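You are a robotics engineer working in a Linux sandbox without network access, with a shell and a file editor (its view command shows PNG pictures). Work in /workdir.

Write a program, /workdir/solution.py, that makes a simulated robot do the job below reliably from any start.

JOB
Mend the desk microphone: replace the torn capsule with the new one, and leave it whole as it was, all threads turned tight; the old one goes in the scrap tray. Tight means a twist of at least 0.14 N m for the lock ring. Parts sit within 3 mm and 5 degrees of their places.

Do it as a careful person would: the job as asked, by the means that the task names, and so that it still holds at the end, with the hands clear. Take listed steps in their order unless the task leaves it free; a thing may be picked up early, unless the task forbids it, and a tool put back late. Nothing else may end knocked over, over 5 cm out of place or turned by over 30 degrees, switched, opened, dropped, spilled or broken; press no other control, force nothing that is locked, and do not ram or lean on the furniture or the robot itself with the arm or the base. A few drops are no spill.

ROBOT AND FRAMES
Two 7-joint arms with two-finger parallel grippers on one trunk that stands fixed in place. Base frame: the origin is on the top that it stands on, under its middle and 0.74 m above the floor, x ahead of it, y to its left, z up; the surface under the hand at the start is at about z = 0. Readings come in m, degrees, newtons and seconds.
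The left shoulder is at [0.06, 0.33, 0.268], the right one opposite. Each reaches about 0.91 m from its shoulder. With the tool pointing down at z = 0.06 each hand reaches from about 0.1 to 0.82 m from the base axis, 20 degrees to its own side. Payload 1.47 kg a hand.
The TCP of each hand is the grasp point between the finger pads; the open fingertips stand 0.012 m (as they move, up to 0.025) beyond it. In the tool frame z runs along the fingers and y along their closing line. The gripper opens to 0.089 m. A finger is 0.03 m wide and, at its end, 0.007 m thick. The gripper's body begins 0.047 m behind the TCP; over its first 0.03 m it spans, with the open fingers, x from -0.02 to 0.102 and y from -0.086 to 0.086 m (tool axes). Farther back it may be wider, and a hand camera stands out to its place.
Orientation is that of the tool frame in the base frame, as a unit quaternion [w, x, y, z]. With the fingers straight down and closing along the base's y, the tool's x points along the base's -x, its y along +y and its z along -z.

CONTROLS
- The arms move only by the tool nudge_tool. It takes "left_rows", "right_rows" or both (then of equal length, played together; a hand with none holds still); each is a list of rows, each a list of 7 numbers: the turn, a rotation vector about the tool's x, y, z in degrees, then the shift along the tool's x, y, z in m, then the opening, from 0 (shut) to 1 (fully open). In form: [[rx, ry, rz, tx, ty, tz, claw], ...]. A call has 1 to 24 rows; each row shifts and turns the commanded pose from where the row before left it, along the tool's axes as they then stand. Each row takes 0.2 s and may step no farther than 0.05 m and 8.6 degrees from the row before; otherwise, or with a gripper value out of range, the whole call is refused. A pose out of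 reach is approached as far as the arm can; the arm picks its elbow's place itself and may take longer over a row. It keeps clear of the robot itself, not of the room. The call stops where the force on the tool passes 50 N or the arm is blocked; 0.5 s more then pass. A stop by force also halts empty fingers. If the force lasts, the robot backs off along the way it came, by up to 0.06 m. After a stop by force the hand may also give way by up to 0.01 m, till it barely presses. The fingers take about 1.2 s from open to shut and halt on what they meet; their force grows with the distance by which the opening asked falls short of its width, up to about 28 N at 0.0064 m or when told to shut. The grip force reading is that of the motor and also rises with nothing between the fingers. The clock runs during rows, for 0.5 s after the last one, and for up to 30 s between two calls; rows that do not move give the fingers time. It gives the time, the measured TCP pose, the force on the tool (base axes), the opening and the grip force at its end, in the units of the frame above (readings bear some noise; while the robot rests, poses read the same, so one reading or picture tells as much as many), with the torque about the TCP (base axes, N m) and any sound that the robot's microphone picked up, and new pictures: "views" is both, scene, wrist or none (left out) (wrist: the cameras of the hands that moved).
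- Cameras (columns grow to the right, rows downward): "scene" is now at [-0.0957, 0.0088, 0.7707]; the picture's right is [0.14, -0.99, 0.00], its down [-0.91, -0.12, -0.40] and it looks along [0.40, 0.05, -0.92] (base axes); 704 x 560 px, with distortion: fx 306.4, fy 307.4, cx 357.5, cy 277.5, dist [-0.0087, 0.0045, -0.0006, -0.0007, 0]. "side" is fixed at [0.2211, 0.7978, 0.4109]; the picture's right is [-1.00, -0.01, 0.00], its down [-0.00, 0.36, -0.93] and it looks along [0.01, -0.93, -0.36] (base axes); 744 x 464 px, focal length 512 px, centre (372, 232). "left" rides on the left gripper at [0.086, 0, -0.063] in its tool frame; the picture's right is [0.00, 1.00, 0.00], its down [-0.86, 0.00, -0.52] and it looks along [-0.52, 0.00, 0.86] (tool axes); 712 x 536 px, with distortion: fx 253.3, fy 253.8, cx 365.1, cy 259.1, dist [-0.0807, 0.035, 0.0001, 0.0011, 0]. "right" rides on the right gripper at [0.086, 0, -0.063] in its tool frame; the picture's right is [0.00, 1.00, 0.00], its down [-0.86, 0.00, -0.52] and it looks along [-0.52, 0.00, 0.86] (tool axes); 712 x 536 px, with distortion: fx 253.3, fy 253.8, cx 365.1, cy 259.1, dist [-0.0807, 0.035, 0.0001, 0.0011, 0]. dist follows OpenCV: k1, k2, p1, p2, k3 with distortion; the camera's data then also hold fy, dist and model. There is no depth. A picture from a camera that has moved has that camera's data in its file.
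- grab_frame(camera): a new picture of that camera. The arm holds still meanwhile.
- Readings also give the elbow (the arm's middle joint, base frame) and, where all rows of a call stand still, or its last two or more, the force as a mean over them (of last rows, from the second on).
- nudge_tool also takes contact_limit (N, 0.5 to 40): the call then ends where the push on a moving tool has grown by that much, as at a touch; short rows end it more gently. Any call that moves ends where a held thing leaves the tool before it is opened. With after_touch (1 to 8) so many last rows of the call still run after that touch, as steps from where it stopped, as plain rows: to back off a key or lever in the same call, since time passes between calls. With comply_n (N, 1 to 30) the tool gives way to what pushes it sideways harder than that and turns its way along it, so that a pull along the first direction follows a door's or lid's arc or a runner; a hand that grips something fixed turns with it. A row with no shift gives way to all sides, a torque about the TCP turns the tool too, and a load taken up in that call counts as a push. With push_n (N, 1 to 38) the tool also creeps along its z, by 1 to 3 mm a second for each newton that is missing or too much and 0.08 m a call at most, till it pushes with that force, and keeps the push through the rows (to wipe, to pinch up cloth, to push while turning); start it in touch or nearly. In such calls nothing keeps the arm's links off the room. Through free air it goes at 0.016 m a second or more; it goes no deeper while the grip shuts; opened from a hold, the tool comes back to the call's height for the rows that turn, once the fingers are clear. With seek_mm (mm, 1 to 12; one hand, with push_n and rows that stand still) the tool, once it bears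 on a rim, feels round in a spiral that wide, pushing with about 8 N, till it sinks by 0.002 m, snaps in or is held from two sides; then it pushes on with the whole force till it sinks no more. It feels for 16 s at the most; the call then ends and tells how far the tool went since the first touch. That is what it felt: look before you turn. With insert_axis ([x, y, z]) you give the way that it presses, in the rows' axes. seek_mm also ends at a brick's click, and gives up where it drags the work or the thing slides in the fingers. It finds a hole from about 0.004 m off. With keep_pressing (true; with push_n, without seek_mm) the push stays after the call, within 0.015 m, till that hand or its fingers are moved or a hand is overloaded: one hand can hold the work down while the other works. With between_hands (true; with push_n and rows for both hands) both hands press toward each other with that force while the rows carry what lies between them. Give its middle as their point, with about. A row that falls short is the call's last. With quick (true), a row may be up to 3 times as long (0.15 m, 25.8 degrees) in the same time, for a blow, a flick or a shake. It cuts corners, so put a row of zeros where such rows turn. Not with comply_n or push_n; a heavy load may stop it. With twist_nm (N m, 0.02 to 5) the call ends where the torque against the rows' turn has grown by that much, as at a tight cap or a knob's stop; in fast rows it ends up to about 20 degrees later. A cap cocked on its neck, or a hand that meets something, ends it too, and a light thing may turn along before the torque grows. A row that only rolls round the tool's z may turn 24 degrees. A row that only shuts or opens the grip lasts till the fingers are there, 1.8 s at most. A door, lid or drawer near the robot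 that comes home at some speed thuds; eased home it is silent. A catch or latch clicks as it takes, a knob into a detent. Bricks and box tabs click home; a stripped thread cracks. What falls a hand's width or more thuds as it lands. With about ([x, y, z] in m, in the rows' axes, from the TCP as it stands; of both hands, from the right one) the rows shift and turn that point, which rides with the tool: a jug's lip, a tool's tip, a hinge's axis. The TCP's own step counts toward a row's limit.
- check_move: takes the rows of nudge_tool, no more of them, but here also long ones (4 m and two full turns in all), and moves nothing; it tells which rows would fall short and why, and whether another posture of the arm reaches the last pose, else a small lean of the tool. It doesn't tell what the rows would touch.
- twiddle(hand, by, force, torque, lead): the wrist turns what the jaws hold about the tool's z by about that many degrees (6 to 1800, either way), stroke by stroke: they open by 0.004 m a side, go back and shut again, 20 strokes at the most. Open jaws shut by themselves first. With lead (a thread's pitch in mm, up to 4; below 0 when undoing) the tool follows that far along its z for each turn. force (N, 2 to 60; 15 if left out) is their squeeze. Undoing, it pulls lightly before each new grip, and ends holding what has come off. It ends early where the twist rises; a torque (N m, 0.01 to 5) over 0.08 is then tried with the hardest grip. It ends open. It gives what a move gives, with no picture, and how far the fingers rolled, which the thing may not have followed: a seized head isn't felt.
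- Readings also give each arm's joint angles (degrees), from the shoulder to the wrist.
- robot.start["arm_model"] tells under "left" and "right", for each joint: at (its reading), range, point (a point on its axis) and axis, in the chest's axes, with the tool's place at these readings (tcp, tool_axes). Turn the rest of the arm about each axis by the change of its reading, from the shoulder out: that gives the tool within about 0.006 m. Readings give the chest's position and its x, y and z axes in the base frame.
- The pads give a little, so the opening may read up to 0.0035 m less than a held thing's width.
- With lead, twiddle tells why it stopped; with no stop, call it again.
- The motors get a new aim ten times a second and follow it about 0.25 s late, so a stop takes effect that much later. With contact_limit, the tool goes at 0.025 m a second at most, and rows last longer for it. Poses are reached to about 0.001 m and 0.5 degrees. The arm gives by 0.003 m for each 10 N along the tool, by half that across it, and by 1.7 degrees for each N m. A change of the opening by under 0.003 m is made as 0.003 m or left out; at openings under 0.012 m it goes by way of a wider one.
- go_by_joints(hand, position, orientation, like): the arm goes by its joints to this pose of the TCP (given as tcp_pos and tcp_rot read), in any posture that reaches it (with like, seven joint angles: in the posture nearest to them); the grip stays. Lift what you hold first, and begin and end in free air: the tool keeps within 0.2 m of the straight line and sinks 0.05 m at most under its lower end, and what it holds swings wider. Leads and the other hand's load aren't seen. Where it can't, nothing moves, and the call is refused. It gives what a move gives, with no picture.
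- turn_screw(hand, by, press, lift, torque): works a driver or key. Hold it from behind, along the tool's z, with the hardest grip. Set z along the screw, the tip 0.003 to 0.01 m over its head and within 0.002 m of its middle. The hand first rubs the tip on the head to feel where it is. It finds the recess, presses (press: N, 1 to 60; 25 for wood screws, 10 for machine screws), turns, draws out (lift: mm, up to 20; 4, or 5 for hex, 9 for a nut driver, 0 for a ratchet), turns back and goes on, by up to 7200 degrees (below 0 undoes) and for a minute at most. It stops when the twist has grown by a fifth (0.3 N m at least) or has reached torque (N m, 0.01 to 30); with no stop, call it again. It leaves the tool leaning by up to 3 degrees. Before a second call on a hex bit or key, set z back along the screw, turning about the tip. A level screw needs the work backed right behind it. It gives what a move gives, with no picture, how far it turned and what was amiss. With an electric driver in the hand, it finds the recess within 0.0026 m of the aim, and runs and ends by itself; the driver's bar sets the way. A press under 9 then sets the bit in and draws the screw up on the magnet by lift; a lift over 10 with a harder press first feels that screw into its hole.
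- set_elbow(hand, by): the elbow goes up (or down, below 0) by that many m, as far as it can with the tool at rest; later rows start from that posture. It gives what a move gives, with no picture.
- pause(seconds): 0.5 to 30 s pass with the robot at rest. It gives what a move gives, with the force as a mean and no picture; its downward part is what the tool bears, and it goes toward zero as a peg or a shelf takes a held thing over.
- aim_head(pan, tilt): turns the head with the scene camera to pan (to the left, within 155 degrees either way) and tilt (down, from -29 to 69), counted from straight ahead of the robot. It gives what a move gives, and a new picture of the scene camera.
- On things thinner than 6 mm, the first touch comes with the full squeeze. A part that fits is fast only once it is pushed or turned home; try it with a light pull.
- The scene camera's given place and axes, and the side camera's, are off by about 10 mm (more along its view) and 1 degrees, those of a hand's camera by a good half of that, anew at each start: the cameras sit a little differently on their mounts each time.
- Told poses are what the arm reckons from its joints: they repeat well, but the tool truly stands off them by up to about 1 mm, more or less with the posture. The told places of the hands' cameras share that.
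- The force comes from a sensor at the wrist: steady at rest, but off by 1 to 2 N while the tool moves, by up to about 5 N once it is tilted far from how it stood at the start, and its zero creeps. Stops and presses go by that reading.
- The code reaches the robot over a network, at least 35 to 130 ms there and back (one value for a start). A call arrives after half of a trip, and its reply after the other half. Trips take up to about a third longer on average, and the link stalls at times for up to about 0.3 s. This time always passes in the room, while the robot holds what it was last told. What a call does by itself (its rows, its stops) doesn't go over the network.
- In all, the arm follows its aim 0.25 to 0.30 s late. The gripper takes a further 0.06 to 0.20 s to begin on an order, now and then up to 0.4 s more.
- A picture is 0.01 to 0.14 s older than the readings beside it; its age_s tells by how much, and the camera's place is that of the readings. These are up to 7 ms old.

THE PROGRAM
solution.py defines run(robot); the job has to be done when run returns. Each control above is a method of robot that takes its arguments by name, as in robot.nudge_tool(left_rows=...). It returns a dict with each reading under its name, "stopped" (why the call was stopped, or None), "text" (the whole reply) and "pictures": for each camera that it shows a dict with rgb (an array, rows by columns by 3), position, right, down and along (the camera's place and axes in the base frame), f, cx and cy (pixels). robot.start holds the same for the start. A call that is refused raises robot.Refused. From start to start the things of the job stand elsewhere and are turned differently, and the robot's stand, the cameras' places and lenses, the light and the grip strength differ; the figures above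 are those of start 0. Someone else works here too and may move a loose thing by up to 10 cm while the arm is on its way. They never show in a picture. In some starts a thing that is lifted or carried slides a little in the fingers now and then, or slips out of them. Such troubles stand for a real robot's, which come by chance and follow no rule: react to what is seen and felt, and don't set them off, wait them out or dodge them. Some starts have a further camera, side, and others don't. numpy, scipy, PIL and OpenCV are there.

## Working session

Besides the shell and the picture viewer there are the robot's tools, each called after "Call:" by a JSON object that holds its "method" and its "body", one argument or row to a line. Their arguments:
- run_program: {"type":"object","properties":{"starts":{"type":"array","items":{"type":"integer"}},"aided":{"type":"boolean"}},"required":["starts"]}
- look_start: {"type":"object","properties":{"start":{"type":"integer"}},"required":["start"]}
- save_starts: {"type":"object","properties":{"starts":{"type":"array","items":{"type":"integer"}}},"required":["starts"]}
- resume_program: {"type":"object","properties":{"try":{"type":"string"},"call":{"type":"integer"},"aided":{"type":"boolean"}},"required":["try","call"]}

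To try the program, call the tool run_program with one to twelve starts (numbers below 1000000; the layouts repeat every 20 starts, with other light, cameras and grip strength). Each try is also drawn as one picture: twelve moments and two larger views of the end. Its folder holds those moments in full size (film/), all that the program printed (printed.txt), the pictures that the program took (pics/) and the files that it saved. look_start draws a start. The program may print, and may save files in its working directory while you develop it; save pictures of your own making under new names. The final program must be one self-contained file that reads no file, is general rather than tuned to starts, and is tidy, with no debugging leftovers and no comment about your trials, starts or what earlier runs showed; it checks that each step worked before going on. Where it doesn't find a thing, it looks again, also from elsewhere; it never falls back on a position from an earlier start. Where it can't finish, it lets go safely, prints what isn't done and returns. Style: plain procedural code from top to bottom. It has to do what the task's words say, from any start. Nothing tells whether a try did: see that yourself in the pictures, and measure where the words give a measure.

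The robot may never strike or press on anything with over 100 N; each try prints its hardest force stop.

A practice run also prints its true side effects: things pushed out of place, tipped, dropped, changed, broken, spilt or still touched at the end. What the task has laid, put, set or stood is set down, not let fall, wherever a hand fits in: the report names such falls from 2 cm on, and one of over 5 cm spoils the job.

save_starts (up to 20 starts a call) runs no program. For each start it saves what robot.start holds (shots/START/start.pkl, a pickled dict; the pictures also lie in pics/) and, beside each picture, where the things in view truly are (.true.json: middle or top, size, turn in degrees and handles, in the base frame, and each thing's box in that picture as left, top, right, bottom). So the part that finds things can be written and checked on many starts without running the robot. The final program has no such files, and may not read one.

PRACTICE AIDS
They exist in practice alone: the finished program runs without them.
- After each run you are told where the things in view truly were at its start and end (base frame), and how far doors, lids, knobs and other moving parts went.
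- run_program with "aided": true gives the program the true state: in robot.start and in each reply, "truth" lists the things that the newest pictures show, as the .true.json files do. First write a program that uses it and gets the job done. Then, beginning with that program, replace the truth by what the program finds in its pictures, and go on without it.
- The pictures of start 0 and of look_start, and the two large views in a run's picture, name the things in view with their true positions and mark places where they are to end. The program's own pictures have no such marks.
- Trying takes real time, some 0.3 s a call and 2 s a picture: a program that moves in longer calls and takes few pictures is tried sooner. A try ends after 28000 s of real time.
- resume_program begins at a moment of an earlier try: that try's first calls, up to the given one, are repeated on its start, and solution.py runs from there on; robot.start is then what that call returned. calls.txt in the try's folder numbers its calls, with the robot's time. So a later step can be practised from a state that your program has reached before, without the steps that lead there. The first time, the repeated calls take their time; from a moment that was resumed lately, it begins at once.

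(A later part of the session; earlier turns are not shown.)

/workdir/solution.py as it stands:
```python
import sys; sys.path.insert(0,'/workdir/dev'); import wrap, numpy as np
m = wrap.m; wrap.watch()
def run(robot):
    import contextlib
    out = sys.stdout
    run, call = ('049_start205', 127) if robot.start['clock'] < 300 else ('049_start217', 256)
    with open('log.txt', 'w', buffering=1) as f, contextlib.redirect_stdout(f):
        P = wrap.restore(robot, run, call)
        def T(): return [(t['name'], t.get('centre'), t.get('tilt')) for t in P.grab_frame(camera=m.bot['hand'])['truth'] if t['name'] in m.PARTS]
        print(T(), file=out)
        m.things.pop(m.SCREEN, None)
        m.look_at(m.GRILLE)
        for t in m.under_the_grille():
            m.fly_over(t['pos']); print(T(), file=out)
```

```bash
cd /workdir && time python3 dev/mock.py 0 8 12 2>&1 | tail -20; cat dev/sol_dev.py; cat dev/wrap.py; cat dev/many.sh; cat dev/c.sh
```

```text
0 The microphone is mended.
END calls 274 clock 409 cpu 6
8 The microphone is mended.
END calls 384 clock 539 cpu 8
12 The microphone is mended.
END calls 429 clock 570 cpu 9
import sys; sys.path.insert(0,'/workdir/dev'); import wrap
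wrap.watch(); wrap.LINES = 4; run = wrap.run
"""Development wrapper: logs calls, and can replace main's vision by the truth."""
import contextlib, sys, pickle, os, traceback, time, numpy as np
sys.path.insert(0, '/workdir')
import main as m
np.set_printoptions(precision=4, suppress=True, linewidth=200)
SAVE = True
DROPS = 0
LOW = True
LINES = 6
ALWAYS = []
CARRIES = [(m.NEW, 'prepare'), (m.RING, 'remove'), (m.GRILLE, 'remove'), (m.SCREEN, 'remove'), (m.TORN, 'remove'), (m.TORN, 'scrap'), (m.NEW, 'fit'), (m.SCREEN, 'fit'), (m.GRILLE, 'fit'), (m.RING, 'fit')]
class Proxy:
    def __init__(s, robot):
        s.robot = robot; s.start = robot.start; s.Refused = robot.Refused; s.n = 0; s.truth = {}; s.tag = ''
        s.rng = np.random.default_rng(int(1e4 * abs(sum(robot.start['left_tcp_pos']) + sum(robot.start['pictures']['scene']['position']))) if robot.start.get('pictures', {}).get('scene') else 0)
        s.plan = [CARRIES[i] for i in s.rng.choice(len(CARRIES), DROPS, replace=False)] + list(ALWAYS)
    def drop(s, name, k, fr):
        held = m.bot.get('held')
        if not held or not any(n == held['name'] and st in fr for n, st in s.plan): return None
        h = m.bot['hand']; p, R = m.pose(); part = s.rng.uniform(.1, .9)
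        if LOW:
            if name != 'nudge_tool' or fr[-1] != 'move' or fr[-2] not in ('take_off', 'take_from_table'): return None
            v = R.T @ m.UP * s.rng.uniform(.025, .065) / 3; s.n += 1
            s.robot.nudge_tool(**{h + '_rows': [[0, 0, 0, *map(float, v), 0]] * 3}); v = np.zeros(3)
        elif name == 'go_by_joints':
            q0 = m.reading('joint angles'); q = q0 + part * (np.array(k['like']) - q0); p1, R1 = m.chain(h, q)[2:]; x, y, z, w = m.Rotation.from_matrix(R1).as_quat()
            s.robot.go_by_joints(hand=h, position=p1.tolist(), orientation=[w, x, y, z], like=q.tolist())
            v = np.array(k['position']) - p1; v = R1.T @ v / np.linalg.norm(v) * s.rng.uniform(0, .02); s.n += 1
        elif name == 'nudge_tool' and s.rng.random() < .15 and len(k[h + '_rows']) > 1 and any(k[h + '_rows'][0][3:6]) and not k.get('push_n'):
            rows = k[h + '_rows']; s.robot.nudge_tool(**{**k, h + '_rows': rows[:max(1, int(part * len(rows)))]}); v = np.zeros(3); s.n += 1
        else: return None
        s.plan = [(n, st) for n, st in s.plan if not (n == held['name'] and st in fr)]
        c = (held['width'] + .012) / .089
        r = s.robot.nudge_tool(**{h + '_rows': [[0, 0, 0, *map(float, v), c]] * 3 + [[0] * 6 + [c]] * 2 + [[0] * 7]})
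        print('DROPPED', held['name'], 'in', '>'.join(fr[1:3] + fr[-2:]), 'at', np.round(r[h + '_tcp_pos'], 2), [l for l in r['text'].split('\n') if 'heard' in l])
        return dict(r, stopped='the held thing left the tool')
    def __getattr__(s, name):
        def f(**k):
            fr = [x.name for x in traceback.extract_stack()[:-1] if x.filename.endswith('main.py') and x.name not in ('act', 'nudge', 'run', 'stay')]
            try:
                r = s.drop(name, k, fr) or getattr(s.robot, name)(**k)
            except s.robot.Refused as e:
                s.n += 1; print(s.n, 'REFUSED', name, '>'.join(fr), str(e)[:200], 'from', m.reading('joint angles'), 'to', np.round(k.get('like', 0), 1)); raise
            s.n += 1
            h = k.get('hand') or ('left' if 'left_rows' in k else 'right' if 'right_rows' in k else m.bot['hand'])
            o = {a: b for a, b in k.items() if a not in ('left_rows', 'right_rows', 'hand', 'position', 'orientation', 'like')}
            if h + '_tcp_pos' in r:
                snd = [l for l in r['text'].split('\n') if 'heard' in l]
                w, x, y, z = r[h + '_tcp_rot']; R = m.Rotation.from_quat([x, y, z, w]).as_matrix()
                print(f"{s.n} [{r['clock']:.0f}] {h[0]} {'>'.join(fr[-4:])} {' '.join(f'{a}={b}' for a, b in o.items())} p={np.array(r[h+'_tcp_pos'])} y={m.yaw_of(R):.0f} F={r[h+'_contact_force']} Tz={r[h+'_wrist_torque'][2]} op={r[h+'_opening']}",
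                      ('STOP ' + r['stopped'].split('): ')[-1][:60]) if r['stopped'] else '', *snd, 'SHORT' if 'short' in r['text'] else '')
            if 'truth' in r and r.get('pictures'):
                s.truth = {t['name']: {'centre': t.get('top'), 'tilt': 0, 'foot_top_z': 0, **t} for t in r['truth']}
            if SAVE and r.get('pictures'):
                for cam, pic in r['pictures'].items():
                    meta = dict(cam=cam, call=s.n, where=fr, truth=r.get('truth'), stack=list(m.stack), held=m.bot['held'], things={a: dict(b) for a, b in m.things.items()},
                                reply={a: b for a, b in {**m.bot['reply'], **r}.items() if a not in ('pictures', 'truth')}, pic={a: b for a, b in pic.items() if a != 'rgb'}, tag=s.tag, mounts=dict(m.bot['mounts']), fitter=m.bot.get('fitter'))
                    pickle.dump(meta, open(f'meta_{s.n + 1:03d}_{cam}.pkl', 'wb'))
            return r
        return f

def from_truth(name, t):
    c = m.at_height(t['centre'], 0)
    if name == m.LEAFLET:
        return m.thing_at(c - m.heading(t['yaw'] + 90) * t['size'][1] / 2, t['yaw'])
    if name in (m.MIC, m.TRAY):
        return m.thing_at(c, t['yaw'])
    if 45 < t['tilt'] < 135:
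        edge = name in m.CAPSULES and (t['rest'] == m.ON_EDGE if 'rest' in t else abs(t['tilt'] - 80) < 2.5 and t['centre'][2] > .011)
        u = t.get('u', t['yaw'] - 90 * (not edge) + 180 * edge)
        return m.thing_at(c + (m.PARTS[name]['waist'] - m.PARTS[name]['height'] / 2) * m.heading(u), u, m.ON_EDGE if edge else m.LYING)
    return m.thing_at(c, t['yaw'], m.UPSIDE_DOWN if t['tilt'] > 90 else m.STANDING)
def show(name):
    t = m.bot['robot'].truth.get(name)
    print('    TRUTH', name, t and (t['centre'], 'yaw', t['yaw'], 'tilt', t['tilt'], t['foot_top_z']))
def t_survey(_):
    m.act('aim_head', pan=0, tilt=66)
    T = m.bot['robot'].truth
    import layouts
    L = min((layouts.truth(i) for i in range(20)), key=lambda L: np.linalg.norm(np.array(L[m.MIC]['centre']) - T[m.MIC]['centre']))
    T = {**L, **T}
    for hand in m.SIDE: m.raise_arm(hand)
    for n in (m.MIC, m.TRAY, m.LEAFLET, m.NEW):
        show(n); m.things[n] = from_truth(n, T[n])
    m.things[m.MIC]['yaw'] = None
def t_measure(name):
    m.bot['robot'].tag = name
    m.bot['robot'].grab_frame(camera=m.bot['hand']); show(name)
    if m.bot['held']:
        t = m.bot['robot'].truth.get(m.bot['held']['name']); p, R = m.pose()
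        if t: print('    HELD', t['name'], 'centre in tool', 1000 * R.T @ (t['centre'] - p), 'tilt', t['tilt'], 'yaw-hand', round(t['yaw'] - m.yaw_of(R)))
    if name not in m.bot['robot'].truth:
        raise m.lost(name, 'not seen')
    new = from_truth(name, m.bot['robot'].truth[name])
    if name == m.MIC or name in (m.RING, m.GRILLE, m.SCREEN) and not m.is_tipped(new): new['yaw'] = m.things[name]['yaw']
    elif name in m.CAPSULES and not m.is_tipped(new): new['yaw'] += 180 * round((m.things[name]['yaw'] - new['yaw']) / 180)
    m.things[name] = new
def t_measure_blade():
    m.bot['robot'].tag = 'blade'
    m.bot['robot'].grab_frame(camera=m.bot['hand']); show(m.MIC)
    m.things[m.MIC]['yaw'] = m.bot['robot'].truth[m.MIC]['yaw'] + (np.random.choice([-5, 5]) if m.TORN in m.stack else 0)
def t_measure_held_ring(): pass
def t_search(name):
    m.bot['robot'].tag = 'search ' + name
    m.bot['robot'].grab_frame(camera=m.bot['hand']); show(name)
    for h in (m.bot['hand'], m.other(m.bot['hand'])): m.raise_arm(h)
    m.bot['working'] = None
    m.bot['robot'].grab_frame(camera='scene'); show(name)
    t = m.bot['robot'].truth.get(name)
    if name in m.stack: m.stack.remove(name)
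    if name in m.PARTS and (t is None or t['foot_top_z'][0] > 0.05): m.stack.append(name); del m.things[name]
    else: m.things[name] = from_truth(name, t)
    m.use(m.bot['fitter'])
def t_calibrate():
    hand = m.bot['hand']; m.bot['mounts'][hand] = 0
    middle = m.yaws_for(hand, m.things[m.MIC]['pos'])[0]
    for turn, height in ((-120, .3), (-120, m.HOVER), (0, m.HOVER), (0, .3), (120, .3), (120, m.HOVER)):
        m.fly_over(m.things[m.MIC]['pos'], height, [middle + turn + d for d in (0, -25, 25, -50, 50)]); t_measure(m.MIC)
def pull_capsule():
    m.things[m.MIC]['yaw'] = m.yaw_of(m.pose()[1])
    for limit in (7, 11, 15, 18, 21):
        if not m.nudge([[0, 0, 0, 0, 0, -0.001]] * 16, contact_limit=limit): print('PULL below', limit); return
    raise m.Trouble('the capsule does not come off')
WORD = {m.STANDING: '', m.LYING: 'lying', m.ON_EDGE: 'on edge', m.UPSIDE_DOWN: 'upside down'}
def error(name, t, T):
    """centre error in mm, yaw error, same rest"""
    g = from_truth(name, T); c = t['pos']
    if name in m.PARTS: R, foot = m.frame(name, t); c = foot + R[:, 2] * m.PARTS[name]['height'] / 2
    dy = 0 if m.is_round(name, t) else (t['yaw'] - g['yaw'] + 90) % 180 - 90
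    return 1000 * (c - T['centre'])[:2], dy, g['rest'] == t['rest'] or not m.is_tipped(g) and not m.is_tipped(t)
def seen(name, t):
    T = m.bot['robot'].truth.get(name)
    if t is None or T is None or name == m.LEAFLET:
        print('    SEEN' if t else 'UNSEEN', name, t and (t['pos'], round(float(t['yaw'])), WORD[t['rest']], round(float(t.get('score', 0)), 2)), 'truth', T and (T['centre'], T['tilt'])); return
    e, dy, same = error(name, t, T)
    bad = not same or abs(dy) > 12 or np.linalg.norm(e) > (5 if m.bot['hand'] in m.bot['mounts'] and m.bot['working'] else 50)
    print('MISSEEN' if bad else '    SEEN', name, 'err %.1f %.1f yaw %.1f' % (*e, dy), WORD[t['rest']], 'score %.2f' % t.get('score', 0), 'truth', T['centre'], 'tilt', T['tilt'])
    if m.bot['held']:
        t = m.bot['robot'].truth.get(m.bot['held']['name']); p, R = m.pose()
        if t: print('    HELD', t['name'], 'centre in tool', (1000 * R.T @ (t['centre'] - p)).round(1), 'tilt', t['tilt'], 'yaw-hand', round(t['yaw'] - m.yaw_of(R)))
def watch():
    find, blade = m.find, m.measure_blade
    def w_find(view, name, *a):
        t = find(view, name, *a); seen(name, t); return t
    def w_blade():
        before = m.things[m.MIC]['yaw']; blade(); T = m.bot['robot'].truth.get(m.MIC)
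        if T: print('    SEEN blade err %.1f' % ((m.things[m.MIC]['yaw'] - T['yaw'] + 90) % 180 - 90), 'before', before and round((before - T['yaw'] + 90) % 180 - 90, 1))
    m.find, m.measure_blade = w_find, w_blade
def aided(*names):
    for n in names: setattr(m, n, globals()['t_' + n])
    m.STEPS[1] = (m.survey, *m.STEPS[1][1:])
def run(robot, log='log.txt'):
    t0 = time.process_time()
    P = Proxy(robot); out = sys.stdout
    with open(log, 'w', buffering=1) as f, contextlib.redirect_stdout(f):
        try:
            m.run(P)
        except Exception:
            traceback.print_exc(file=sys.stdout)
        print('END calls', P.n, 'clock %.0f' % m.bot['reply']['clock'], 'cpu %.0f' % (time.process_time() - t0))
    L = [l.rstrip()[:150] for l in open(log) if l.strip() and not l[0].isdigit() and not l.startswith(('    TRUTH', '    HELD', '    SEEN', 'PULL'))]
    print('\n'.join(L[-LINES:]))
def restore(robot, run, call):
    """Set main's state as it was at the last picture before this call of an earlier try."""
    import glob
    f = max((f for f in glob.glob(f'/workdir/runs/{run}/meta_*.pkl') if int(f.split('_')[-2]) <= call + 1), key=lambda f: int(f.split('_')[-2]))
    d = pickle.load(open(f, 'rb')); start = pickle.load(open('/workdir/shots/0/start.pkl', 'rb')); P = Proxy(robot); P.n = call
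    m.bot.update(robot=P, reply=robot.start, arms={}, mounts=dict(d.get('mounts', {})), claw=dict.fromkeys(m.SIDE, 1.0), working=d['cam'], hand=d['cam'], fitter=d.get('fitter', d['cam']), held=d['held'], snapped=False, failed=[], missed={}, fallen=set(), offered=set(), taken_at={})
    m.things.clear(); m.things.update(d['things']); m.stack[:] = d['stack']
    for hand in m.SIDE:
        arm = m.bot['arms'][hand] = {key: np.array(value, float) for key, value in start['arm_model'][hand].items()}
        arm['point'] += start['chest position']; arm['tcp'] += start['chest position']
        m.bot['claw'][hand] = robot.start[hand + '_opening'] / .089 if robot.start[hand + '_grip_force'] < 8 else 0
    return P
# usage: many.sh FROM TO ; synthetic mock runs, prints only those with troubles
seq $1 $2 | xargs -P 2 -n 1 sh -c 'OMP_NUM_THREADS=1 python3 /workdir/dev/mock.py $0 > /tmp/many_$0.txt 2>&1'
for i in $(seq $1 $2); do if [ $(wc -l < /tmp/many_$i.txt) -gt 2 ]; then (head -1 /tmp/many_$i.txt | cut -c1-200; echo "      $(grep -c 'Could not' /tmp/many_$i.txt) troubles; $(tail -2 /tmp/many_$i.txt | cut -c1-70 | tr '\n' ' ')"); fi; done
sed -E 's/ +/ /g; s/the force on the tool changed by as much as was asked; the c/force/; s/hover_over_microphone/hom/; s/take_from_table/tft/; s/attempt>//; s/set_aside_for_fitting/saff/; s/><genexpr>//; s/ Tz=-?0\.0[01]?\b//; s/ F=\[-?0\.[0-9], -?0\.[0-9], -?0\.[0-9]\]//' | cut -c1-${1:-170}
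real	0m23.894s
user	0m23.517s
sys	0m0.204s
```

```bash
cd /workdir && cp main.py dev/main_v9.py && cp dev/sol_dev.py solution.py
```

```text
(no output)
```

Call:
{"method": "run_program", "body": {
  "starts": [205,217,325,337,345,357,320,321,322,323,324,326],
  "aided": true
}}

```text
start 205: the program ran to its end; ended at 500 s after 278 calls; force stops 0; side effects: none; picture: runs/051_start205/film.png
truly, at the start (base frame, m): microphone body middle [0.293, 0.086, 0.053], turned -120.0 degrees; mesh grille middle [0.293, 0.086, 0.119], turned -120.0 degrees; new capsule middle [0.166, -0.251, 0.007], turned -134.0 degrees; lock ring middle [0.293, 0.086, 0.085], turned -120.0 degrees; scrap tray top [0.225, 0.33, 0.003], turned -90.0 degrees; microphone leaflet middle [0.509, 0.105, 0.133], turned -90.0 degrees; scrap tray middle [0.225, 0.33, 0.013], turned -90.0 degrees
truly, at the end (base frame, m): microphone body middle [0.292, 0.084, 0.053], turned -122.0 degrees; mesh grille middle [0.292, 0.083, 0.119], turned -118.0 degrees; new capsule middle [0.292, 0.084, 0.117], turned 60.0 degrees; lock ring middle [0.292, 0.084, 0.085], turned -81.0 degrees; torn capsule middle [0.225, 0.331, 0.023], turned -104.0 degrees; scrap tray top [0.225, 0.331, 0.003], turned -90.0 degrees
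The microphone is mended.
END calls 278 clock 500 cpu 19

start 217: the program ran to its end; ended at 461 s after 264 calls; force stops 0; side effects: none; picture: runs/051_start217/film.png
truly, at the start (base frame, m): microphone body middle [0.316, -0.034, 0.053], turned -40.0 degrees; mesh grille middle [0.316, -0.034, 0.119], turned -40.0 degrees; new capsule middle [0.17, 0.085, 0.007], turned 118.0 degrees; lock ring middle [0.316, -0.034, 0.085], turned -40.0 degrees; scrap tray top [0.275, 0.23, 0.003], turned -90.0 degrees; microphone leaflet middle [0.61, 0.028, 0.133], turned -90.0 degrees; scrap tray middle [0.275, 0.23, 0.013], turned -90.0 degrees
truly, at the end (base frame, m): microphone body middle [0.315, -0.037, 0.053], turned -42.0 degrees; mesh grille middle [0.315, -0.036, 0.119], turned -39.0 degrees; new capsule middle [0.315, -0.037, 0.117], turned 139.0 degrees; lock ring middle [0.315, -0.037, 0.085], turned -6.0 degrees; torn capsule middle [0.275, 0.23, 0.023], turned 69.0 degrees; scrap tray top [0.275, 0.231, 0.003], turned -90.0 degrees
The microphone is mended.
END calls 264 clock 461 cpu 16

start 325: the program ran to its end; ended at 472 s after 278 calls; force stops 0; side effects: none; picture: runs/051_start325/film.png
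truly, at the start (base frame, m): microphone body middle [0.293, 0.086, 0.053], turned -120.0 degrees; mesh grille middle [0.293, 0.086, 0.119], turned -120.0 degrees; new capsule middle [0.166, -0.251, 0.007], turned -134.0 degrees; lock ring middle [0.293, 0.086, 0.085], turned -120.0 degrees; scrap tray top [0.225, 0.33, 0.003], turned -90.0 degrees; microphone leaflet middle [0.509, 0.105, 0.133], turned -90.0 degrees; scrap tray middle [0.225, 0.33, 0.013], turned -90.0 degrees
truly, at the end (base frame, m): microphone body middle [0.292, 0.084, 0.053], turned -122.0 degrees; mesh grille middle [0.292, 0.084, 0.119], turned -119.0 degrees; new capsule middle [0.292, 0.084, 0.117], turned 60.0 degrees; lock ring middle [0.292, 0.084, 0.085], turned -82.0 degrees; torn capsule middle [0.226, 0.331, 0.023], turned -104.0 degrees; scrap tray top [0.225, 0.331, 0.003], turned -90.0 degrees
MISSEEN new capsule err -8.0 12.8 yaw 87.5  score 0.84 truth [0.166, -0.251, 0.007] tilt 92
The microphone is mended.
END calls 278 clock 472 cpu 18

start 337: the program ran to its end; ended at 449 s after 263 calls; force stops 0; side effects: none; picture: runs/051_start337/film.png
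truly, at the start (base frame, m): microphone body middle [0.316, -0.034, 0.053], turned -40.0 degrees; mesh grille middle [0.316, -0.034, 0.119], turned -40.0 degrees; new capsule middle [0.17, 0.085, 0.007], turned 118.0 degrees; lock ring middle [0.316, -0.034, 0.085], turned -40.0 degrees; scrap tray top [0.275, 0.23, 0.003], turned -90.0 degrees; scrap tray middle [0.275, 0.23, 0.013], turned -90.0 degrees; microphone leaflet middle [0.61, 0.028, 0.133], turned -90.0 degrees
truly, at the end (base frame, m): microphone body middle [0.316, -0.036, 0.053], turned -41.0 degrees; mesh grille middle [0.316, -0.036, 0.119], turned -40.0 degrees; new capsule middle [0.316, -0.036, 0.117], turned -39.0 degrees; lock ring middle [0.316, -0.036, 0.085], turned -8.0 degrees; torn capsule middle [0.277, 0.231, 0.023], turned 68.0 degrees; scrap tray top [0.275, 0.231, 0.003], turned -90.0 degrees
The microphone is mended.
END calls 263 clock 449 cpu 17

start 345: the program ran to its end; ended at 492 s after 271 calls; force stops 0; side effects: none; picture: runs/051_start345/film.png
truly, at the start (base frame, m): microphone body middle [0.293, 0.086, 0.053], turned -120.0 degrees; mesh grille middle [0.293, 0.086, 0.119], turned -120.0 degrees; new capsule middle [0.166, -0.251, 0.007], turned -134.0 degrees; lock ring middle [0.293, 0.086, 0.085], turned -120.0 degrees; scrap tray top [0.225, 0.33, 0.003], turned -90.0 degrees; microphone leaflet middle [0.509, 0.105, 0.133], turned -90.0 degrees; scrap tray middle [0.225, 0.33, 0.013], turned -90.0 degrees; silica gel box middle [0.295, 0.67, 0.03], turned -99.0 degrees
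truly, at the end (base frame, m): microphone body middle [0.292, 0.085, 0.053], turned -119.0 degrees; mesh grille middle [0.292, 0.085, 0.119], turned -119.0 degrees; new capsule middle [0.292, 0.085, 0.117], turned 60.0 degrees; lock ring middle [0.292, 0.085, 0.085], turned -83.0 degrees; torn capsule middle [0.227, 0.33, 0.023], turned -104.0 degrees; scrap tray top [0.225, 0.331, 0.003], turned -90.0 degrees
The microphone is mended.
END calls 271 clock 492 cpu 17

start 357: the program ran to its end; ended at 489 s after 293 calls; force stops 0; side effects: none; picture: runs/051_start357/film.png
truly, at the start (base frame, m): microphone body middle [0.316, -0.034, 0.053], turned -40.0 degrees; mesh grille middle [0.316, -0.034, 0.119], turned -40.0 degrees; new capsule middle [0.17, 0.085, 0.007], turned 118.0 degrees; lock ring middle [0.316, -0.034, 0.085], turned -40.0 degrees; scrap tray top [0.275, 0.23, 0.003], turned -90.0 degrees; scrap tray middle [0.275, 0.23, 0.013], turned -90.0 degrees; microphone leaflet middle [0.61, 0.028, 0.133], turned -90.0 degrees
truly, at the end (base frame, m): microphone body middle [0.316, -0.034, 0.053], turned -38.0 degrees; mesh grille middle [0.316, -0.034, 0.119], turned -40.0 degrees; new capsule middle [0.316, -0.034, 0.117], turned -38.0 degrees; lock ring middle [0.316, -0.034, 0.085], turned -19.0 degrees; torn capsule middle [0.278, 0.229, 0.023], turned 68.0 degrees; scrap tray top [0.275, 0.231, 0.003], turned -90.0 degrees
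Could not stand the new capsule up yet: the new capsule slipped out of the fingers.
The microphone is mended.
END calls 293 clock 489 cpu 21

start 320: the program ran to its end; ended at 494 s after 272 calls; force stops 0; side effects: none; picture: runs/051_start320/film.png
truly, at the start (base frame, m): microphone body middle [0.206, 0.066, 0.053], turned -37.0 degrees; mesh grille middle [0.206, 0.066, 0.119], turned -37.0 degrees; new capsule middle [0.264, -0.273, 0.007], turned -11.0 degrees; lock ring middle [0.206, 0.066, 0.085], turned -37.0 degrees; scrap tray top [0.225, 0.28, 0.003], turned -90.0 degrees; microphone leaflet middle [0.447, 0.067, 0.133], turned -82.0 degrees; silica gel box middle [0.295, 0.62, 0.03], turned -99.0 degrees
truly, at the end (base frame, m): microphone body middle [0.206, 0.066, 0.053], turned -37.0 degrees; mesh grille middle [0.205, 0.066, 0.119], turned -35.0 degrees; new capsule middle [0.206, 0.066, 0.117], turned 142.0 degrees; lock ring middle [0.206, 0.066, 0.085], turned -2.0 degrees; torn capsule middle [0.226, 0.279, 0.023], turned -105.0 degrees; scrap tray top [0.225, 0.281, 0.003], turned -90.0 degrees
MISSEEN new capsule err -9.6 9.8 yaw -74.8  score 0.78 truth [0.264, -0.273, 0.007] tilt 92
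The microphone is mended.
END calls 272 clock 494 cpu 19

start 321: the program ran to its end; ended at 524 s after 300 calls; force stops 0; side effects: none; picture: runs/051_start321/film.png
truly, at the start (base frame, m): microphone body middle [0.241, 0.013, 0.053], turned -142.0 degrees; mesh grille middle [0.241, 0.013, 0.119], turned -142.0 degrees; new capsule middle [0.179, -0.162, 0.007], turned -166.0 degrees; lock ring middle [0.241, 0.013, 0.085], turned -142.0 degrees; scrap tray top [0.225, 0.28, 0.003], turned -90.0 degrees; microphone leaflet middle [0.449, 0.048, 0.133], turned -89.0 degrees; scrap tray middle [0.225, 0.28, 0.013], turned -90.0 degrees
truly, at the end (base frame, m): microphone body middle [0.24, 0.011, 0.053], turned -142.0 degrees; mesh grille middle [0.24, 0.011, 0.119], turned -141.0 degrees; new capsule middle [0.24, 0.011, 0.117], turned 39.0 degrees; lock ring middle [0.24, 0.011, 0.085], turned -105.0 degrees; torn capsule middle [0.224, 0.28, 0.023], turned -105.0 degrees; scrap tray top [0.225, 0.281, 0.003], turned -90.0 degrees
Could not put the pop screen back yet: the pop screen is not where it was.
Could not put the pop screen back yet: the pop screen is not where it was.
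The microphone is mended.
END calls 300 clock 524 cpu 22

start 322: the program ran to its end; ended at 452 s after 272 calls; force stops 0; side effects: none; picture: runs/051_start322/film.png
truly, at the start (base frame, m): microphone body middle [0.182, -0.002, 0.053], turned -118.0 degrees; mesh grille middle [0.182, -0.002, 0.119], turned -118.0 degrees; new capsule middle [0.234, -0.296, 0.007], turned 43.0 degrees; lock ring middle [0.182, -0.002, 0.085], turned -118.0 degrees; scrap tray top [0.275, 0.23, 0.003], turned -90.0 degrees; microphone leaflet middle [0.55, 0.061, 0.133], turned -93.0 degrees; scrap tray middle [0.275, 0.23, 0.013], turned -90.0 degrees
truly, at the end (base frame, m): microphone body middle [0.18, -0.003, 0.053], turned -116.0 degrees; mesh grille middle [0.181, -0.003, 0.119], turned -120.0 degrees; new capsule middle [0.18, -0.003, 0.117], turned 63.0 degrees; lock ring middle [0.18, -0.003, 0.085], turned -82.0 degrees; torn capsule middle [0.276, 0.228, 0.023], turned -111.0 degrees; scrap tray top [0.275, 0.23, 0.003], turned -90.0 degrees
MISSEEN new capsule err 22.3 -10.1 yaw 87.6  score 0.71 truth [0.234, -0.296, 0.007] tilt 92
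The microphone is mended.
END calls 272 clock 452 cpu 17

start 323: the program ran to its end; ended at 518 s after 292 calls; force stops 0; side effects: none; picture: runs/051_start323/film.png
truly, at the start (base frame, m): microphone body middle [0.167, -0.06, 0.053], turned -146.0 degrees; mesh grille middle [0.167, -0.06, 0.119], turned -146.0 degrees; new capsule middle [0.195, -0.207, 0.007], turned -33.0 degrees; lock ring middle [0.167, -0.06, 0.085], turned -146.0 degrees; scrap tray top [0.225, 0.33, 0.003], turned -90.0 degrees; microphone leaflet middle [0.449, 0.037, 0.133], turned -89.0 degrees; lint free wipes box middle [0.295, -0.53, 0.03], turned -81.0 degrees; scrap tray middle [0.225, 0.33, 0.013], turned -90.0 degrees
truly, at the end (base frame, m): microphone body middle [0.165, -0.064, 0.053], turned -142.0 degrees; mesh grille middle [0.165, -0.064, 0.119], turned -147.0 degrees; new capsule middle [0.165, -0.064, 0.117], turned 39.0 degrees; lock ring middle [0.165, -0.064, 0.085], turned -110.0 degrees; torn capsule middle [0.226, 0.33, 0.023], turned -104.0 degrees; scrap tray top [0.225, 0.331, 0.003], turned -90.0 degrees
Could not put the pop screen back yet: the fingers did not close on the pop screen.
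The microphone is mended.
END calls 292 clock 518 cpu 23

start 324: the program ran to its end; ended at 585 s after 311 calls; force stops 0; side effects: none; picture: runs/051_start324/film.png
truly, at the start (base frame, m): microphone body middle [0.196, -0.138, 0.053], turned -103.0 degrees; mesh grille middle [0.196, -0.138, 0.119], turned -103.0 degrees; new capsule middle [0.189, 0.084, 0.007], turned -43.0 degrees; lock ring middle [0.196, -0.138, 0.085], turned -103.0 degrees; scrap tray top [0.275, 0.18, 0.003], turned -90.0 degrees; microphone leaflet middle [0.55, -0.126, 0.133], turned -107.0 degrees; scrap tray middle [0.275, 0.18, 0.013], turned -90.0 degrees
truly, at the end (base frame, m): microphone body middle [0.195, -0.137, 0.053], turned -105.0 degrees; mesh grille middle [0.196, -0.137, 0.119], turned -89.0 degrees; new capsule middle [0.195, -0.137, 0.117], turned -103.0 degrees; lock ring middle [0.195, -0.137, 0.085], turned -54.0 degrees; torn capsule middle [0.272, 0.179, 0.023], turned -125.0 degrees; scrap tray top [0.276, 0.179, 0.003], turned -90.0 degrees
Could not screw the lock ring tight yet: the lock ring does not go onto its seat.
The microphone is mended.
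END calls 311 clock 585 cpu 19

start 326: the program ran to its end; ended at 496 s after 306 calls; force stops 0; side effects: none; picture: runs/051_start326/film.png
truly, at the start (base frame, m): microphone body middle [0.16, -0.041, 0.053], turned -61.0 degrees; mesh grille middle [0.16, -0.041, 0.119], turned -61.0 degrees; new capsule middle [0.216, -0.173, 0.007], turned -156.0 degrees; lock ring middle [0.16, -0.041, 0.085], turned -61.0 degrees; scrap tray top [0.225, 0.18, 0.003], turned -90.0 degrees; microphone leaflet middle [0.488, -0.167, 0.133], turned -73.0 degrees; scrap tray middle [0.225, 0.18, 0.013], turned -90.0 degrees
truly, at the end (base frame, m): microphone body middle [0.16, -0.042, 0.053], turned -62.0 degrees; mesh grille middle [0.16, -0.042, 0.119], turned -63.0 degrees; new capsule middle [0.16, -0.042, 0.117], turned 119.0 degrees; lock ring middle [0.16, -0.042, 0.085], turned 33.0 degrees; torn capsule middle [0.226, 0.177, 0.023], turned -108.0 degrees; scrap tray top [0.226, 0.182, 0.003], turned -90.0 degrees
Could not screw the lock ring tight yet: the fingers did not close on the lock ring.
The microphone is mended.
END calls 306 clock 496 cpu 20
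```

```bash
cd /workdir; for s in 321 323 326; do echo "== $s"; grep -n -B7 -A4 'Could not' runs/051_start$s/log.txt | sh dev/c.sh 170; done
```

```text
== 321
176-183 [311] r fit>is_seated>jaws p=[0.2386 0.0127 0.1807] y=-142 Tz=-0.02 op=0.0 
177-184 [313] r fit>is_seated>move contact_limit=2 p=[0.2393 0.0118 0.1607] y=-142 op=0.0 STOP force 
178-185 [314] r fit>rise>move p=[0.2396 0.012 0.2146] y=-142 op=0.0 
179-186 [317] r fit>tft>jaws p=[0.2394 0.0118 0.2148] y=-142 Tz=-0.02 op=0.0567 
180-187 [318] r fit>tft>travel>swing p=[0.1754 0.0301 0.2136] y=-145 op=0.0567 
181-188 [319] r fit>tft>travel>swing p=[0.1101 0.0298 0.1149] y=-148 op=0.0567 
182-MISSEEN pop screen err 6.0 -7.1 yaw 0.0 score 0.75 truth [0.065, 0.067, 0.025] tilt 0
183:Could not put the pop screen back yet: the pop screen is not where it was.
184-190 [321] r draw_back>jaws p=[0.1099 0.0298 0.1148] y=-148 op=0.0768 
185-191 [322] r draw_back>rise>move p=[0.1098 0.0297 0.2401] y=-148 op=0.0765 
186-192 [324] r fit>tft>jaws p=[0.11 0.03 0.2399] y=-148 op=0.0567 
187-193 [326] r fit>tft>travel>swing p=[0.0715 0.0594 0.1142] y=-148 op=0.0567 
188- SEEN pop screen err -1.2 0.6 yaw 0.0 score 0.68 truth [0.057, 0.072, 0.025] tilt 0
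189:Could not put the pop screen back yet: the pop screen is not where it was.
190-195 [327] r draw_back>jaws p=[0.0716 0.0595 0.1145] y=-148 op=0.0768 
191-196 [329] r draw_back>rise>move p=[0.0712 0.0602 0.2405] y=-148 op=0.0768 
192-197 [331] r raise_arm>travel>swing p=[ 0.2944 -0.221 0.6013] y=-155 Tz=-0.02 op=0.0765 
193-198 [333] r fit>tft>jaws p=[ 0.2943 -0.221 0.6014] y=-155 op=0.0567 
== 323
181-182 [303] r fit>tft>travel>swing p=[0.1461 0.0029 0.2241] y=-119 op=0.0567 
182-183 [304] r fit>tft>travel>swing p=[0.1096 0.0598 0.1145] y=-98 Tz=0.02 op=0.0567 
183- SEEN pop screen err 0.9 -1.3 yaw 0.0 score 0.51 truth [0.11, 0.061, 0.025] tilt 0
184-185 [306] r fit>tft>move p=[0.111 0.0601 0.0863] y=-97 op=0.0567 
185-186 [308] r fit>tft>move contact_limit=4 p=[0.1113 0.0592 0.0355] y=-97 op=0.0567 
186-187 [310] r fit>tft>close_on>jaws p=[0.1113 0.0592 0.0355] y=-97 op=0.0 
187-188 [312] r fit>tft>close_on>jaws p=[0.1113 0.0592 0.0354] y=-97 Tz=0.02 op=0.0564 
188:Could not put the pop screen back yet: the fingers did not close on the pop screen.
189-189 [313] r draw_back>jaws p=[0.1114 0.0592 0.0354] y=-97 Tz=0.02 op=0.0764 
190-190 [315] r draw_back>rise>move p=[0.1112 0.0596 0.2409] y=-97 op=0.0764 
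191-191 [316] r views_from_the_hand>fly_over>travel>swing p=[0.1112 0.0594 0.2149] y=-98 op=0.0764 
192- SEEN pop screen err -1.9 1.3 yaw 0.0 score 0.57 truth [0.199, 0.076, 0.025] tilt 0
== 326
222-221 [356] r fit>tft>jaws p=[ 0.1587 -0.0424 0.2152] y=-109 F=[0.1, 0.4, 1.2] op=0.0766 
223-222 [358] r fit>tft>travel>swing p=[0.0793 0.0902 0.08 ] y=-93 op=0.0766 
224- SEEN lock ring err -0.2 1.0 yaw 0.0 score 0.33 truth [0.08, 0.09, 0.008] tilt 0
225-224 [359] r fit>tft>move p=[0.0809 0.0905 0.0474] y=-93 op=0.0766 
226-225 [361] r fit>tft>move contact_limit=4 p=[0.0791 0.0922 0.0321] y=-93 F=[1.0, 0.1, 2.2] Tz=0.02 op=0.0766 STOP force 
227-226 [363] r fit>tft>close_on>jaws p=[0.0799 0.0953 0.0401] y=-93 F=[0.1, 0.3, 1.2] op=0.0 STOP the held thing left the tool; the commanded pose is now the 
228-227 [365] r fit>tft>close_on>jaws p=[0.0801 0.0956 0.0397] y=-93 F=[0.2, 0.4, 1.0] op=0.0763 
229:Could not screw the lock ring tight yet: the fingers did not close on the lock ring.
230-228 [366] r draw_back>jaws p=[0.0801 0.0956 0.0396] y=-93 F=[0.3, 0.3, 1.0] op=0.0886 
231-229 [368] r draw_back>rise>move p=[0.0797 0.0939 0.2404] y=-93 Tz=-0.02 op=0.0886 
232-230 [369] r views_from_the_hand>fly_over>travel>swing p=[0.08 0.0911 0.2155] y=-93 op=0.0886 
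233- SEEN lock ring err -0.7 0.3 yaw 0.0 score 0.24 truth [0.034, 0.096, 0.008] tilt 0
```

```bash
cd /workdir && echo "== 324"; grep -n -B16 -A42 'Could not' runs/051_start324/log.txt | sh dev/c.sh 170
```

```text
== 324
227-226 [381] l fit>tft>centre_part>roll p=[ 0.2914 -0.242 0.03 ] y=-158 op=0.077 
228-227 [383] l fit>tft>centre_part>jaws p=[ 0.2917 -0.2424 0.0312] y=-158 F=[0.0, -0.5, 1.4] op=0.0569 
229-228 [384] l fit>tft>centre_part>jaws p=[ 0.2916 -0.2424 0.0304] y=-158 op=0.0767 
230-229 [388] l fit>tft>centre_part>move p=[ 0.2921 -0.2407 0.0299] y=112 op=0.0767 
231-230 [390] l fit>tft>close_on>jaws p=[ 0.2918 -0.2408 0.03 ] y=112 op=0.0569 
232-231 [391] l fit>tft>move p=[ 0.2915 -0.2408 0.0796] y=112 op=0.0569 
233-232 [392] l put_on>hom>travel>swing p=[ 0.2437 -0.1985 0.2208] y=109 F=[-0.3, 0.9, -1.0] op=0.0569 
234-233 [393] l put_on>hom>travel>swing p=[ 0.196 -0.1369 0.2402] y=107 op=0.0569 
235- SEEN microphone body err 1.0 -0.4 yaw 0.0 score 0.31 truth [0.195, -0.137, 0.053] tilt 0
236- HELD lock ring centre in tool [ 1.1 0.3 22.2] tilt 0 yaw-hand -178
237-236 [395] l fit>put_on>move p=[ 0.196 -0.1373 0.2347] y=106 op=0.0569 
238-237 [399] l fit>put_on>move contact_limit=2 p=[ 0.1957 -0.1372 0.1643] y=106 op=0.0569 STOP force 
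239-238 [416] l fit>put_on>feel_way_in push_n=7 seek_mm=4 p=[ 0.1967 -0.1376 0.1582] y=106 F=[-1.6, 2.8, 7.0] Tz=0.03 op=0.0569 
240-239 [433] l fit>put_on>feel_way_in push_n=7 seek_mm=4 p=[ 0.1981 -0.1388 0.1565] y=103 F=[-4.6, 2.1, 6.0] op=0.0569 
241-240 [450] l fit>put_on>feel_way_in push_n=7 seek_mm=4 p=[ 0.2012 -0.1401 0.1563] y=102 F=[-8.1, 4.9, 9.9] op=0.0562 
242-241 [452] l fit>put_on>feel_way_in push_n=1 comply_n=1 p=[ 0.2014 -0.1376 0.1571] y=101 op=0.0562 
243:Could not screw the lock ring tight yet: the lock ring does not go onto its seat.
244-242 [453] l draw_back>rise>move p=[ 0.2017 -0.1384 0.2404] y=101 op=0.0562 
245-243 [454] l set_aside>put_down>travel>swing p=[ 0.2463 -0.1982 0.2271] y=107 op=0.0562 
246-244 [456] l set_aside>put_down>travel>swing p=[ 0.2893 -0.2397 0.0902] y=112 op=0.0562 
247-245 [457] l draw_back>set_aside>put_down>move p=[ 0.2901 -0.2391 0.0648] y=112 op=0.0562 
248-246 [459] l draw_back>set_aside>put_down>move contact_limit=2 p=[ 0.2888 -0.2396 0.0323] y=112 op=0.0562 STOP force 
249-247 [461] l draw_back>set_aside>put_down>jaws p=[ 0.2887 -0.2394 0.0328] y=112 op=0.0803 
250-248 [462] l set_aside>put_down>rise>move p=[ 0.2886 -0.2394 0.0816] y=112 op=0.0803 
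251-249 [464] l fit>hom>travel>swing p=[ 0.1961 -0.1369 0.2152] y=106 op=0.0803 
252- SEEN microphone body err 1.4 -0.3 yaw 0.0 score 0.32 truth [0.195, -0.137, 0.053] tilt 0
253-251 [465] l fit>fit>is_seated>move p=[ 0.1965 -0.1378 0.1957] y=106 op=0.0803 
254-252 [467] l fit>fit>is_seated>jaws p=[ 0.1965 -0.1373 0.1963] y=106 op=0.0 
255-253 [469] l fit>fit>is_seated>move contact_limit=2 p=[ 0.1967 -0.1384 0.1764] y=106 op=0.0 STOP force 
256-254 [470] l fit>fit>rise>move p=[ 0.1959 -0.1376 0.2151] y=106 F=[-0.3, 0.5, -1.1] op=0.0 
257-255 [473] l fit>tft>jaws p=[ 0.1963 -0.1378 0.2153] y=106 op=0.077 
258-256 [474] l fit>tft>travel>swing p=[ 0.2907 -0.2398 0.0803] y=112 op=0.077 
259- SEEN lock ring err 1.6 -0.5 yaw 0.0 score 0.31 truth [0.286, -0.237, 0.008] tilt 0
260-258 [476] l fit>tft>move p=[ 0.2868 -0.2376 0.0475] y=112 op=0.077 
261-259 [478] l fit>tft>move contact_limit=4 p=[ 0.2883 -0.238 0.0298] y=112 op=0.077 
262-260 [480] l fit>tft>centre_part>roll p=[ 0.288 -0.2379 0.0286] y=22 op=0.077 
263-261 [482] l fit>tft>centre_part>jaws p=[ 0.2878 -0.2381 0.0293] y=22 op=0.0562 
264-262 [484] l fit>tft>centre_part>jaws p=[ 0.2878 -0.2381 0.0292] y=22 op=0.077 
265-263 [487] l fit>tft>centre_part>move p=[ 0.2875 -0.2367 0.0307] y=112 op=0.077 
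266-264 [490] l fit>tft>close_on>jaws p=[ 0.2872 -0.2369 0.0305] y=112 op=0.0562 
267-265 [491] l fit>tft>move p=[ 0.287 -0.2375 0.0793] y=112 op=0.0562 
268-266 [492] l put_on>hom>travel>swing p=[ 0.2427 -0.1973 0.2209] y=109 F=[0.1, -0.1, -1.2] op=0.0562 
269-267 [493] l put_on>hom>travel>swing p=[ 0.196 -0.137 0.24 ] y=106 op=0.0562 
270- SEEN microphone body err 1.3 -0.4 yaw 0.0 score 0.31 truth [0.195, -0.137, 0.053] tilt 0
271- HELD lock ring centre in tool [ 1. 0.4 22. ] tilt 0 yaw-hand -169
272-270 [495] l fit>put_on>move p=[ 0.196 -0.138 0.2354] y=106 op=0.0562 
273-271 [501] l fit>put_on>move contact_limit=2 p=[ 0.1954 -0.1364 0.1103] y=106 op=0.0562 STOP force 
274-272 [502] l fit>put_on>jaws p=[ 0.1955 -0.1364 0.1102] y=106 op=0.077 
275-273 [503] l fit>tighten>grip_ring>jaws p=[ 0.1954 -0.1364 0.1102] y=106 Tz=0.02 op=0.077 
276-274 [506] l fit>tighten>grip_ring>roll p=[ 0.1951 -0.1366 0.11 ] y=-103 op=0.077 
277-275 [506] l fit>tighten>grip_ring>move p=[ 0.1965 -0.1373 0.1087] y=-104 op=0.077 
278-276 [508] l grip_ring>close_on_microphone>close_on>jaws p=[ 0.196 -0.1371 0.1087] y=-104 F=[-2.4, 0.5, -0.1] Tz=0.02 op=0.0569 
279-277 [514] l fit>tighten>turn_ring>roll twist_nm=0.12 p=[ 0.1956 -0.1373 0.1078] y=-32 F=[-2.8, -0.5, -0.6] Tz=0.03 op=0.0569 
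280-278 [515] l fit>tighten>turn_ring>roll twist_nm=0.12 p=[ 0.1956 -0.1373 0.1078] y=-44 F=[-2.7, -0.1, -0.3] Tz=0.04 op=0.0569 
281-279 [516] l fit>tighten>ring_holds p=[ 0.1956 -0.1373 0.1078] y=-44 F=[-1.3, -5.3, -8.8] Tz=0.03 op=0.0569 
282-280 [517] l fit>tighten>ring_holds p=[ 0.1956 -0.1373 0.1077] y=-44 F=[-2.9, -0.9, -0.6] Tz=0.03 op=0.0569 
283-281 [518] l fit>tighten>grip_ring>jaws p=[ 0.1964 -0.1372 0.1089] y=-44 op=0.0767 
284-282 [522] l fit>tighten>grip_ring>roll p=[ 0.1966 -0.1369 0.1092] y=-104 op=0.0767 
285-283 [523] l fit>tighten>grip_ring>move p=[ 0.196 -0.1372 0.1077] y=-104 op=0.0767 
```

```bash
cd /workdir && ls runs | grep '^050'; grep -n -m1 -B34 -A3 'Could not' runs/049_start217/log.txt | sh dev/c.sh 150; echo; grep -n -m1 -B8 'Could not' runs/049_start205/log.txt | sh dev/c.sh 150; head -5 runs/049_start217/calls.txt; ls runs/049_start217/meta_* | head -40 | tr '\n' ' '
```

```text
050_start205
1-1 [1] r lift_hands>rise>move p=[ 0.3765 -0.1046 0.4194] y=0 op=0.089 
2-2 [5] r lift_hands>swing p=[ 0.2937 -0.2209 0.6008] y=-155 op=0.089 
3-3 [6] l lift_hands>rise>move p=[0.4203 0.1937 0.42 ] y=-0 op=0.089 
4-4 [10] l lift_hands>swing p=[0.2947 0.2212 0.6012] y=155 op=0.089 
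5-5 [11] l survey>views_of_the_table>views_from_the_head pan=0 tilt=66 p=[0.2947 0.2212 0.601 ] y=155 op=0.089 
6- SEEN microphone leaflet (array([0.5258, 0.0466, 0. ]), 270, '', 0.62) truth None
7- SEEN microphone body err 11.5 19.5 yaw 0.0 score 0.35 truth [0.316, -0.034, 0.053] tilt 0
8- SEEN scrap tray err 11.6 18.0 yaw 0.5 score 0.53 truth [0.275, 0.23, 0.003] tilt 0
9- SEEN new capsule err 11.9 18.2 yaw 0.2 lying score 0.71 truth [0.17, 0.085, 0.007] tilt 92
10-7 [15] l use>take_over>raise_arm>swing p=[ 0.1935 -0.0383 0.8998] y=110 F=[2.0, -0.4, 0.5] Tz=-0.27 op=0.089 
11-8 [18] r calibrate>fly_over>travel>swing p=[ 0.3268 -0.0142 0.2996] y=110 op=0.089 
12-10 [20] r calibrate>fly_over>travel>swing p=[ 0.3152 -0.0385 0.2149] y=110 op=0.089 
13-12 [24] r calibrate>fly_over>travel>swing p=[ 0.3154 -0.0388 0.2148] y=-130 op=0.089 
14-14 [25] r calibrate>fly_over>travel>swing p=[ 0.3155 -0.0385 0.3005] y=-130 op=0.089 
15-16 [29] r calibrate>fly_over>travel>swing p=[ 0.3158 -0.0392 0.2994] y=-10 op=0.089 
16-18 [31] r calibrate>fly_over>travel>swing p=[ 0.3153 -0.0389 0.2144] y=-10 op=0.089 
17-20 [34] r look_at>fly_over>travel>swing p=[0.174 0.0818 0.2154] y=-106 op=0.089 
18- SEEN new capsule err -0.4 -0.1 yaw -0.5 lying score 0.65 truth [0.17, 0.085, 0.007] tilt 92
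19-22 [37] r prepare>make_ready>tft>jaws p=[0.1741 0.0816 0.2153] y=-106 op=0.0477 
20-23 [40] r make_ready>tft>travel>swing p=[0.1739 0.0874 0.0928] y=28 op=0.0477 
21- SEEN new capsule err 0.2 0.7 yaw 0.1 lying score 0.60 truth [0.17, 0.085, 0.007] tilt 92
22-25 [43] r make_ready>tft>travel>swing p=[0.1849 0.0936 0.0981] y=28 Tz=0.09 op=0.0477 
23-26 [44] r prepare>make_ready>tft>move p=[0.1842 0.0927 0.0553] y=28 op=0.0477 
24-27 [46] r prepare>make_ready>tft>move contact_limit=4 p=[0.1852 0.0935 0.0282] y=28 Tz=0.06 op=0.0477 
25-28 [48] r make_ready>tft>close_on>jaws p=[0.1854 0.0934 0.0285] y=28 Tz=0.08 op=0.0 
26-29 [49] r make_ready>tft>close_on>jaws p=[0.1854 0.0933 0.0284] y=28 Tz=0.06 op=0.0477 
27:Could not stand the new capsule up yet: the fingers did not close on the new capsule.
28-30 [50] r draw_back>jaws p=[0.1854 0.0934 0.0284] y=28 Tz=0.06 op=0.0675 
29-31 [52] r draw_back>rise>move p=[0.185 0.0936 0.24 ] y=28 Tz=0.1 op=0.0675 
30-32 [56] r views_from_the_hand>fly_over>travel>swing p=[0.1741 0.0882 0.2148] y=-105 Tz=0.02 op=0.0675 

113-116 [198] r reach_for>hom>travel>swing p=[0.2904 0.0864 0.215 ] y=-119 op=0.0569 
114- SEEN microphone body err -2.2 0.6 yaw 0.0 score 0.31 truth [0.293, 0.086, 0.053] tilt 0
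115-118 [200] r remove>take_off>reach_for>move p=[0.2912 0.0863 0.1748] y=-119 op=0.0569 
116-119 [202] r remove>take_off>reach_for>move contact_limit=4 p=[0.2911 0.0863 0.1282] y=-119 op=0.0569 
117-120 [204] r take_off>close_on_microphone>close_on>jaws p=[0.2918 0.086 0.1283] y=-119 F=[2.0, -0.8, 0.2] Tz=-0.09 op=0.014 
118-121 [206] r take_off>close_on_microphone>close_on>jaws p=[0.2909 0.0866 0.1284] y=-119 op=0.0569 
119-122 [207] r take_off>close_on_microphone>rise>move p=[0.291 0.0864 0.2146] y=-119 op=0.0569 
120- SEEN microphone body err -2.0 0.7 yaw 0.0 score 0.31 truth [0.293, 0.086, 0.053] tilt 0
121:Could not take off the pop screen yet: the pop screen is not on the microphone.
1 1.1 s nudge_tool
2 4.9 s go_by_joints
3 6.4 s nudge_tool
4 10.1 s go_by_joints
5 11.3 s aim_head
runs/049_start217/meta_006_scene.pkl runs/049_start217/meta_007_scene.pkl runs/049_start217/meta_010_right.pkl runs/049_start217/meta_012_right.pkl runs/049_start217/meta_014_right.pkl runs/049_start217/meta_016_right.pkl runs/049_start217/meta_018_right.pkl runs/049_start217/meta_020_right.pkl runs/049_start217/meta_022_right.pkl runs/049_start217/meta_025_right.pkl runs/049_start217/meta_034_right.pkl runs/049_start217/meta_036_right.pkl runs/049_start217/meta_038_right.pkl runs/049_start217/meta_042_right.pkl runs/049_start217/meta_054_right.pkl runs/049_start217/meta_057_right.pkl runs/049_start217/meta_070_right.pkl runs/049_start217/meta_073_right.pkl runs/049_start217/meta_121_right.pkl runs/049_start217/meta_135_right.pkl runs/049_start217/meta_149_right.pkl runs/049_start217/meta_151_right.pkl runs/049_start217/meta_154_right.pkl runs/049_start217/meta_156_right.pkl runs/049_start217/meta_163_right.pkl runs/049_start217/meta_171_right.pkl runs/049_start217/meta_172_right.pkl runs/049_start217/meta_175_right.pkl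 runs/049_start217/meta_182_right.pkl runs/049_start217/meta_184_right.pkl runs/049_start217/meta_201_right.pkl runs/049_start217/meta_208_right.pkl runs/049_start217/meta_220_right.pkl runs/049_start217/meta_227_right.pkl runs/049_start217/meta_244_right.pkl runs/049_start217/meta_251_right.pkl runs/049_start217/meta_257_right.pkl runs/049_start217/meta_262_right.pkl runs/049_start217/meta_264_right.pkl runs/049_start217/meta_266_right.pkl 
```

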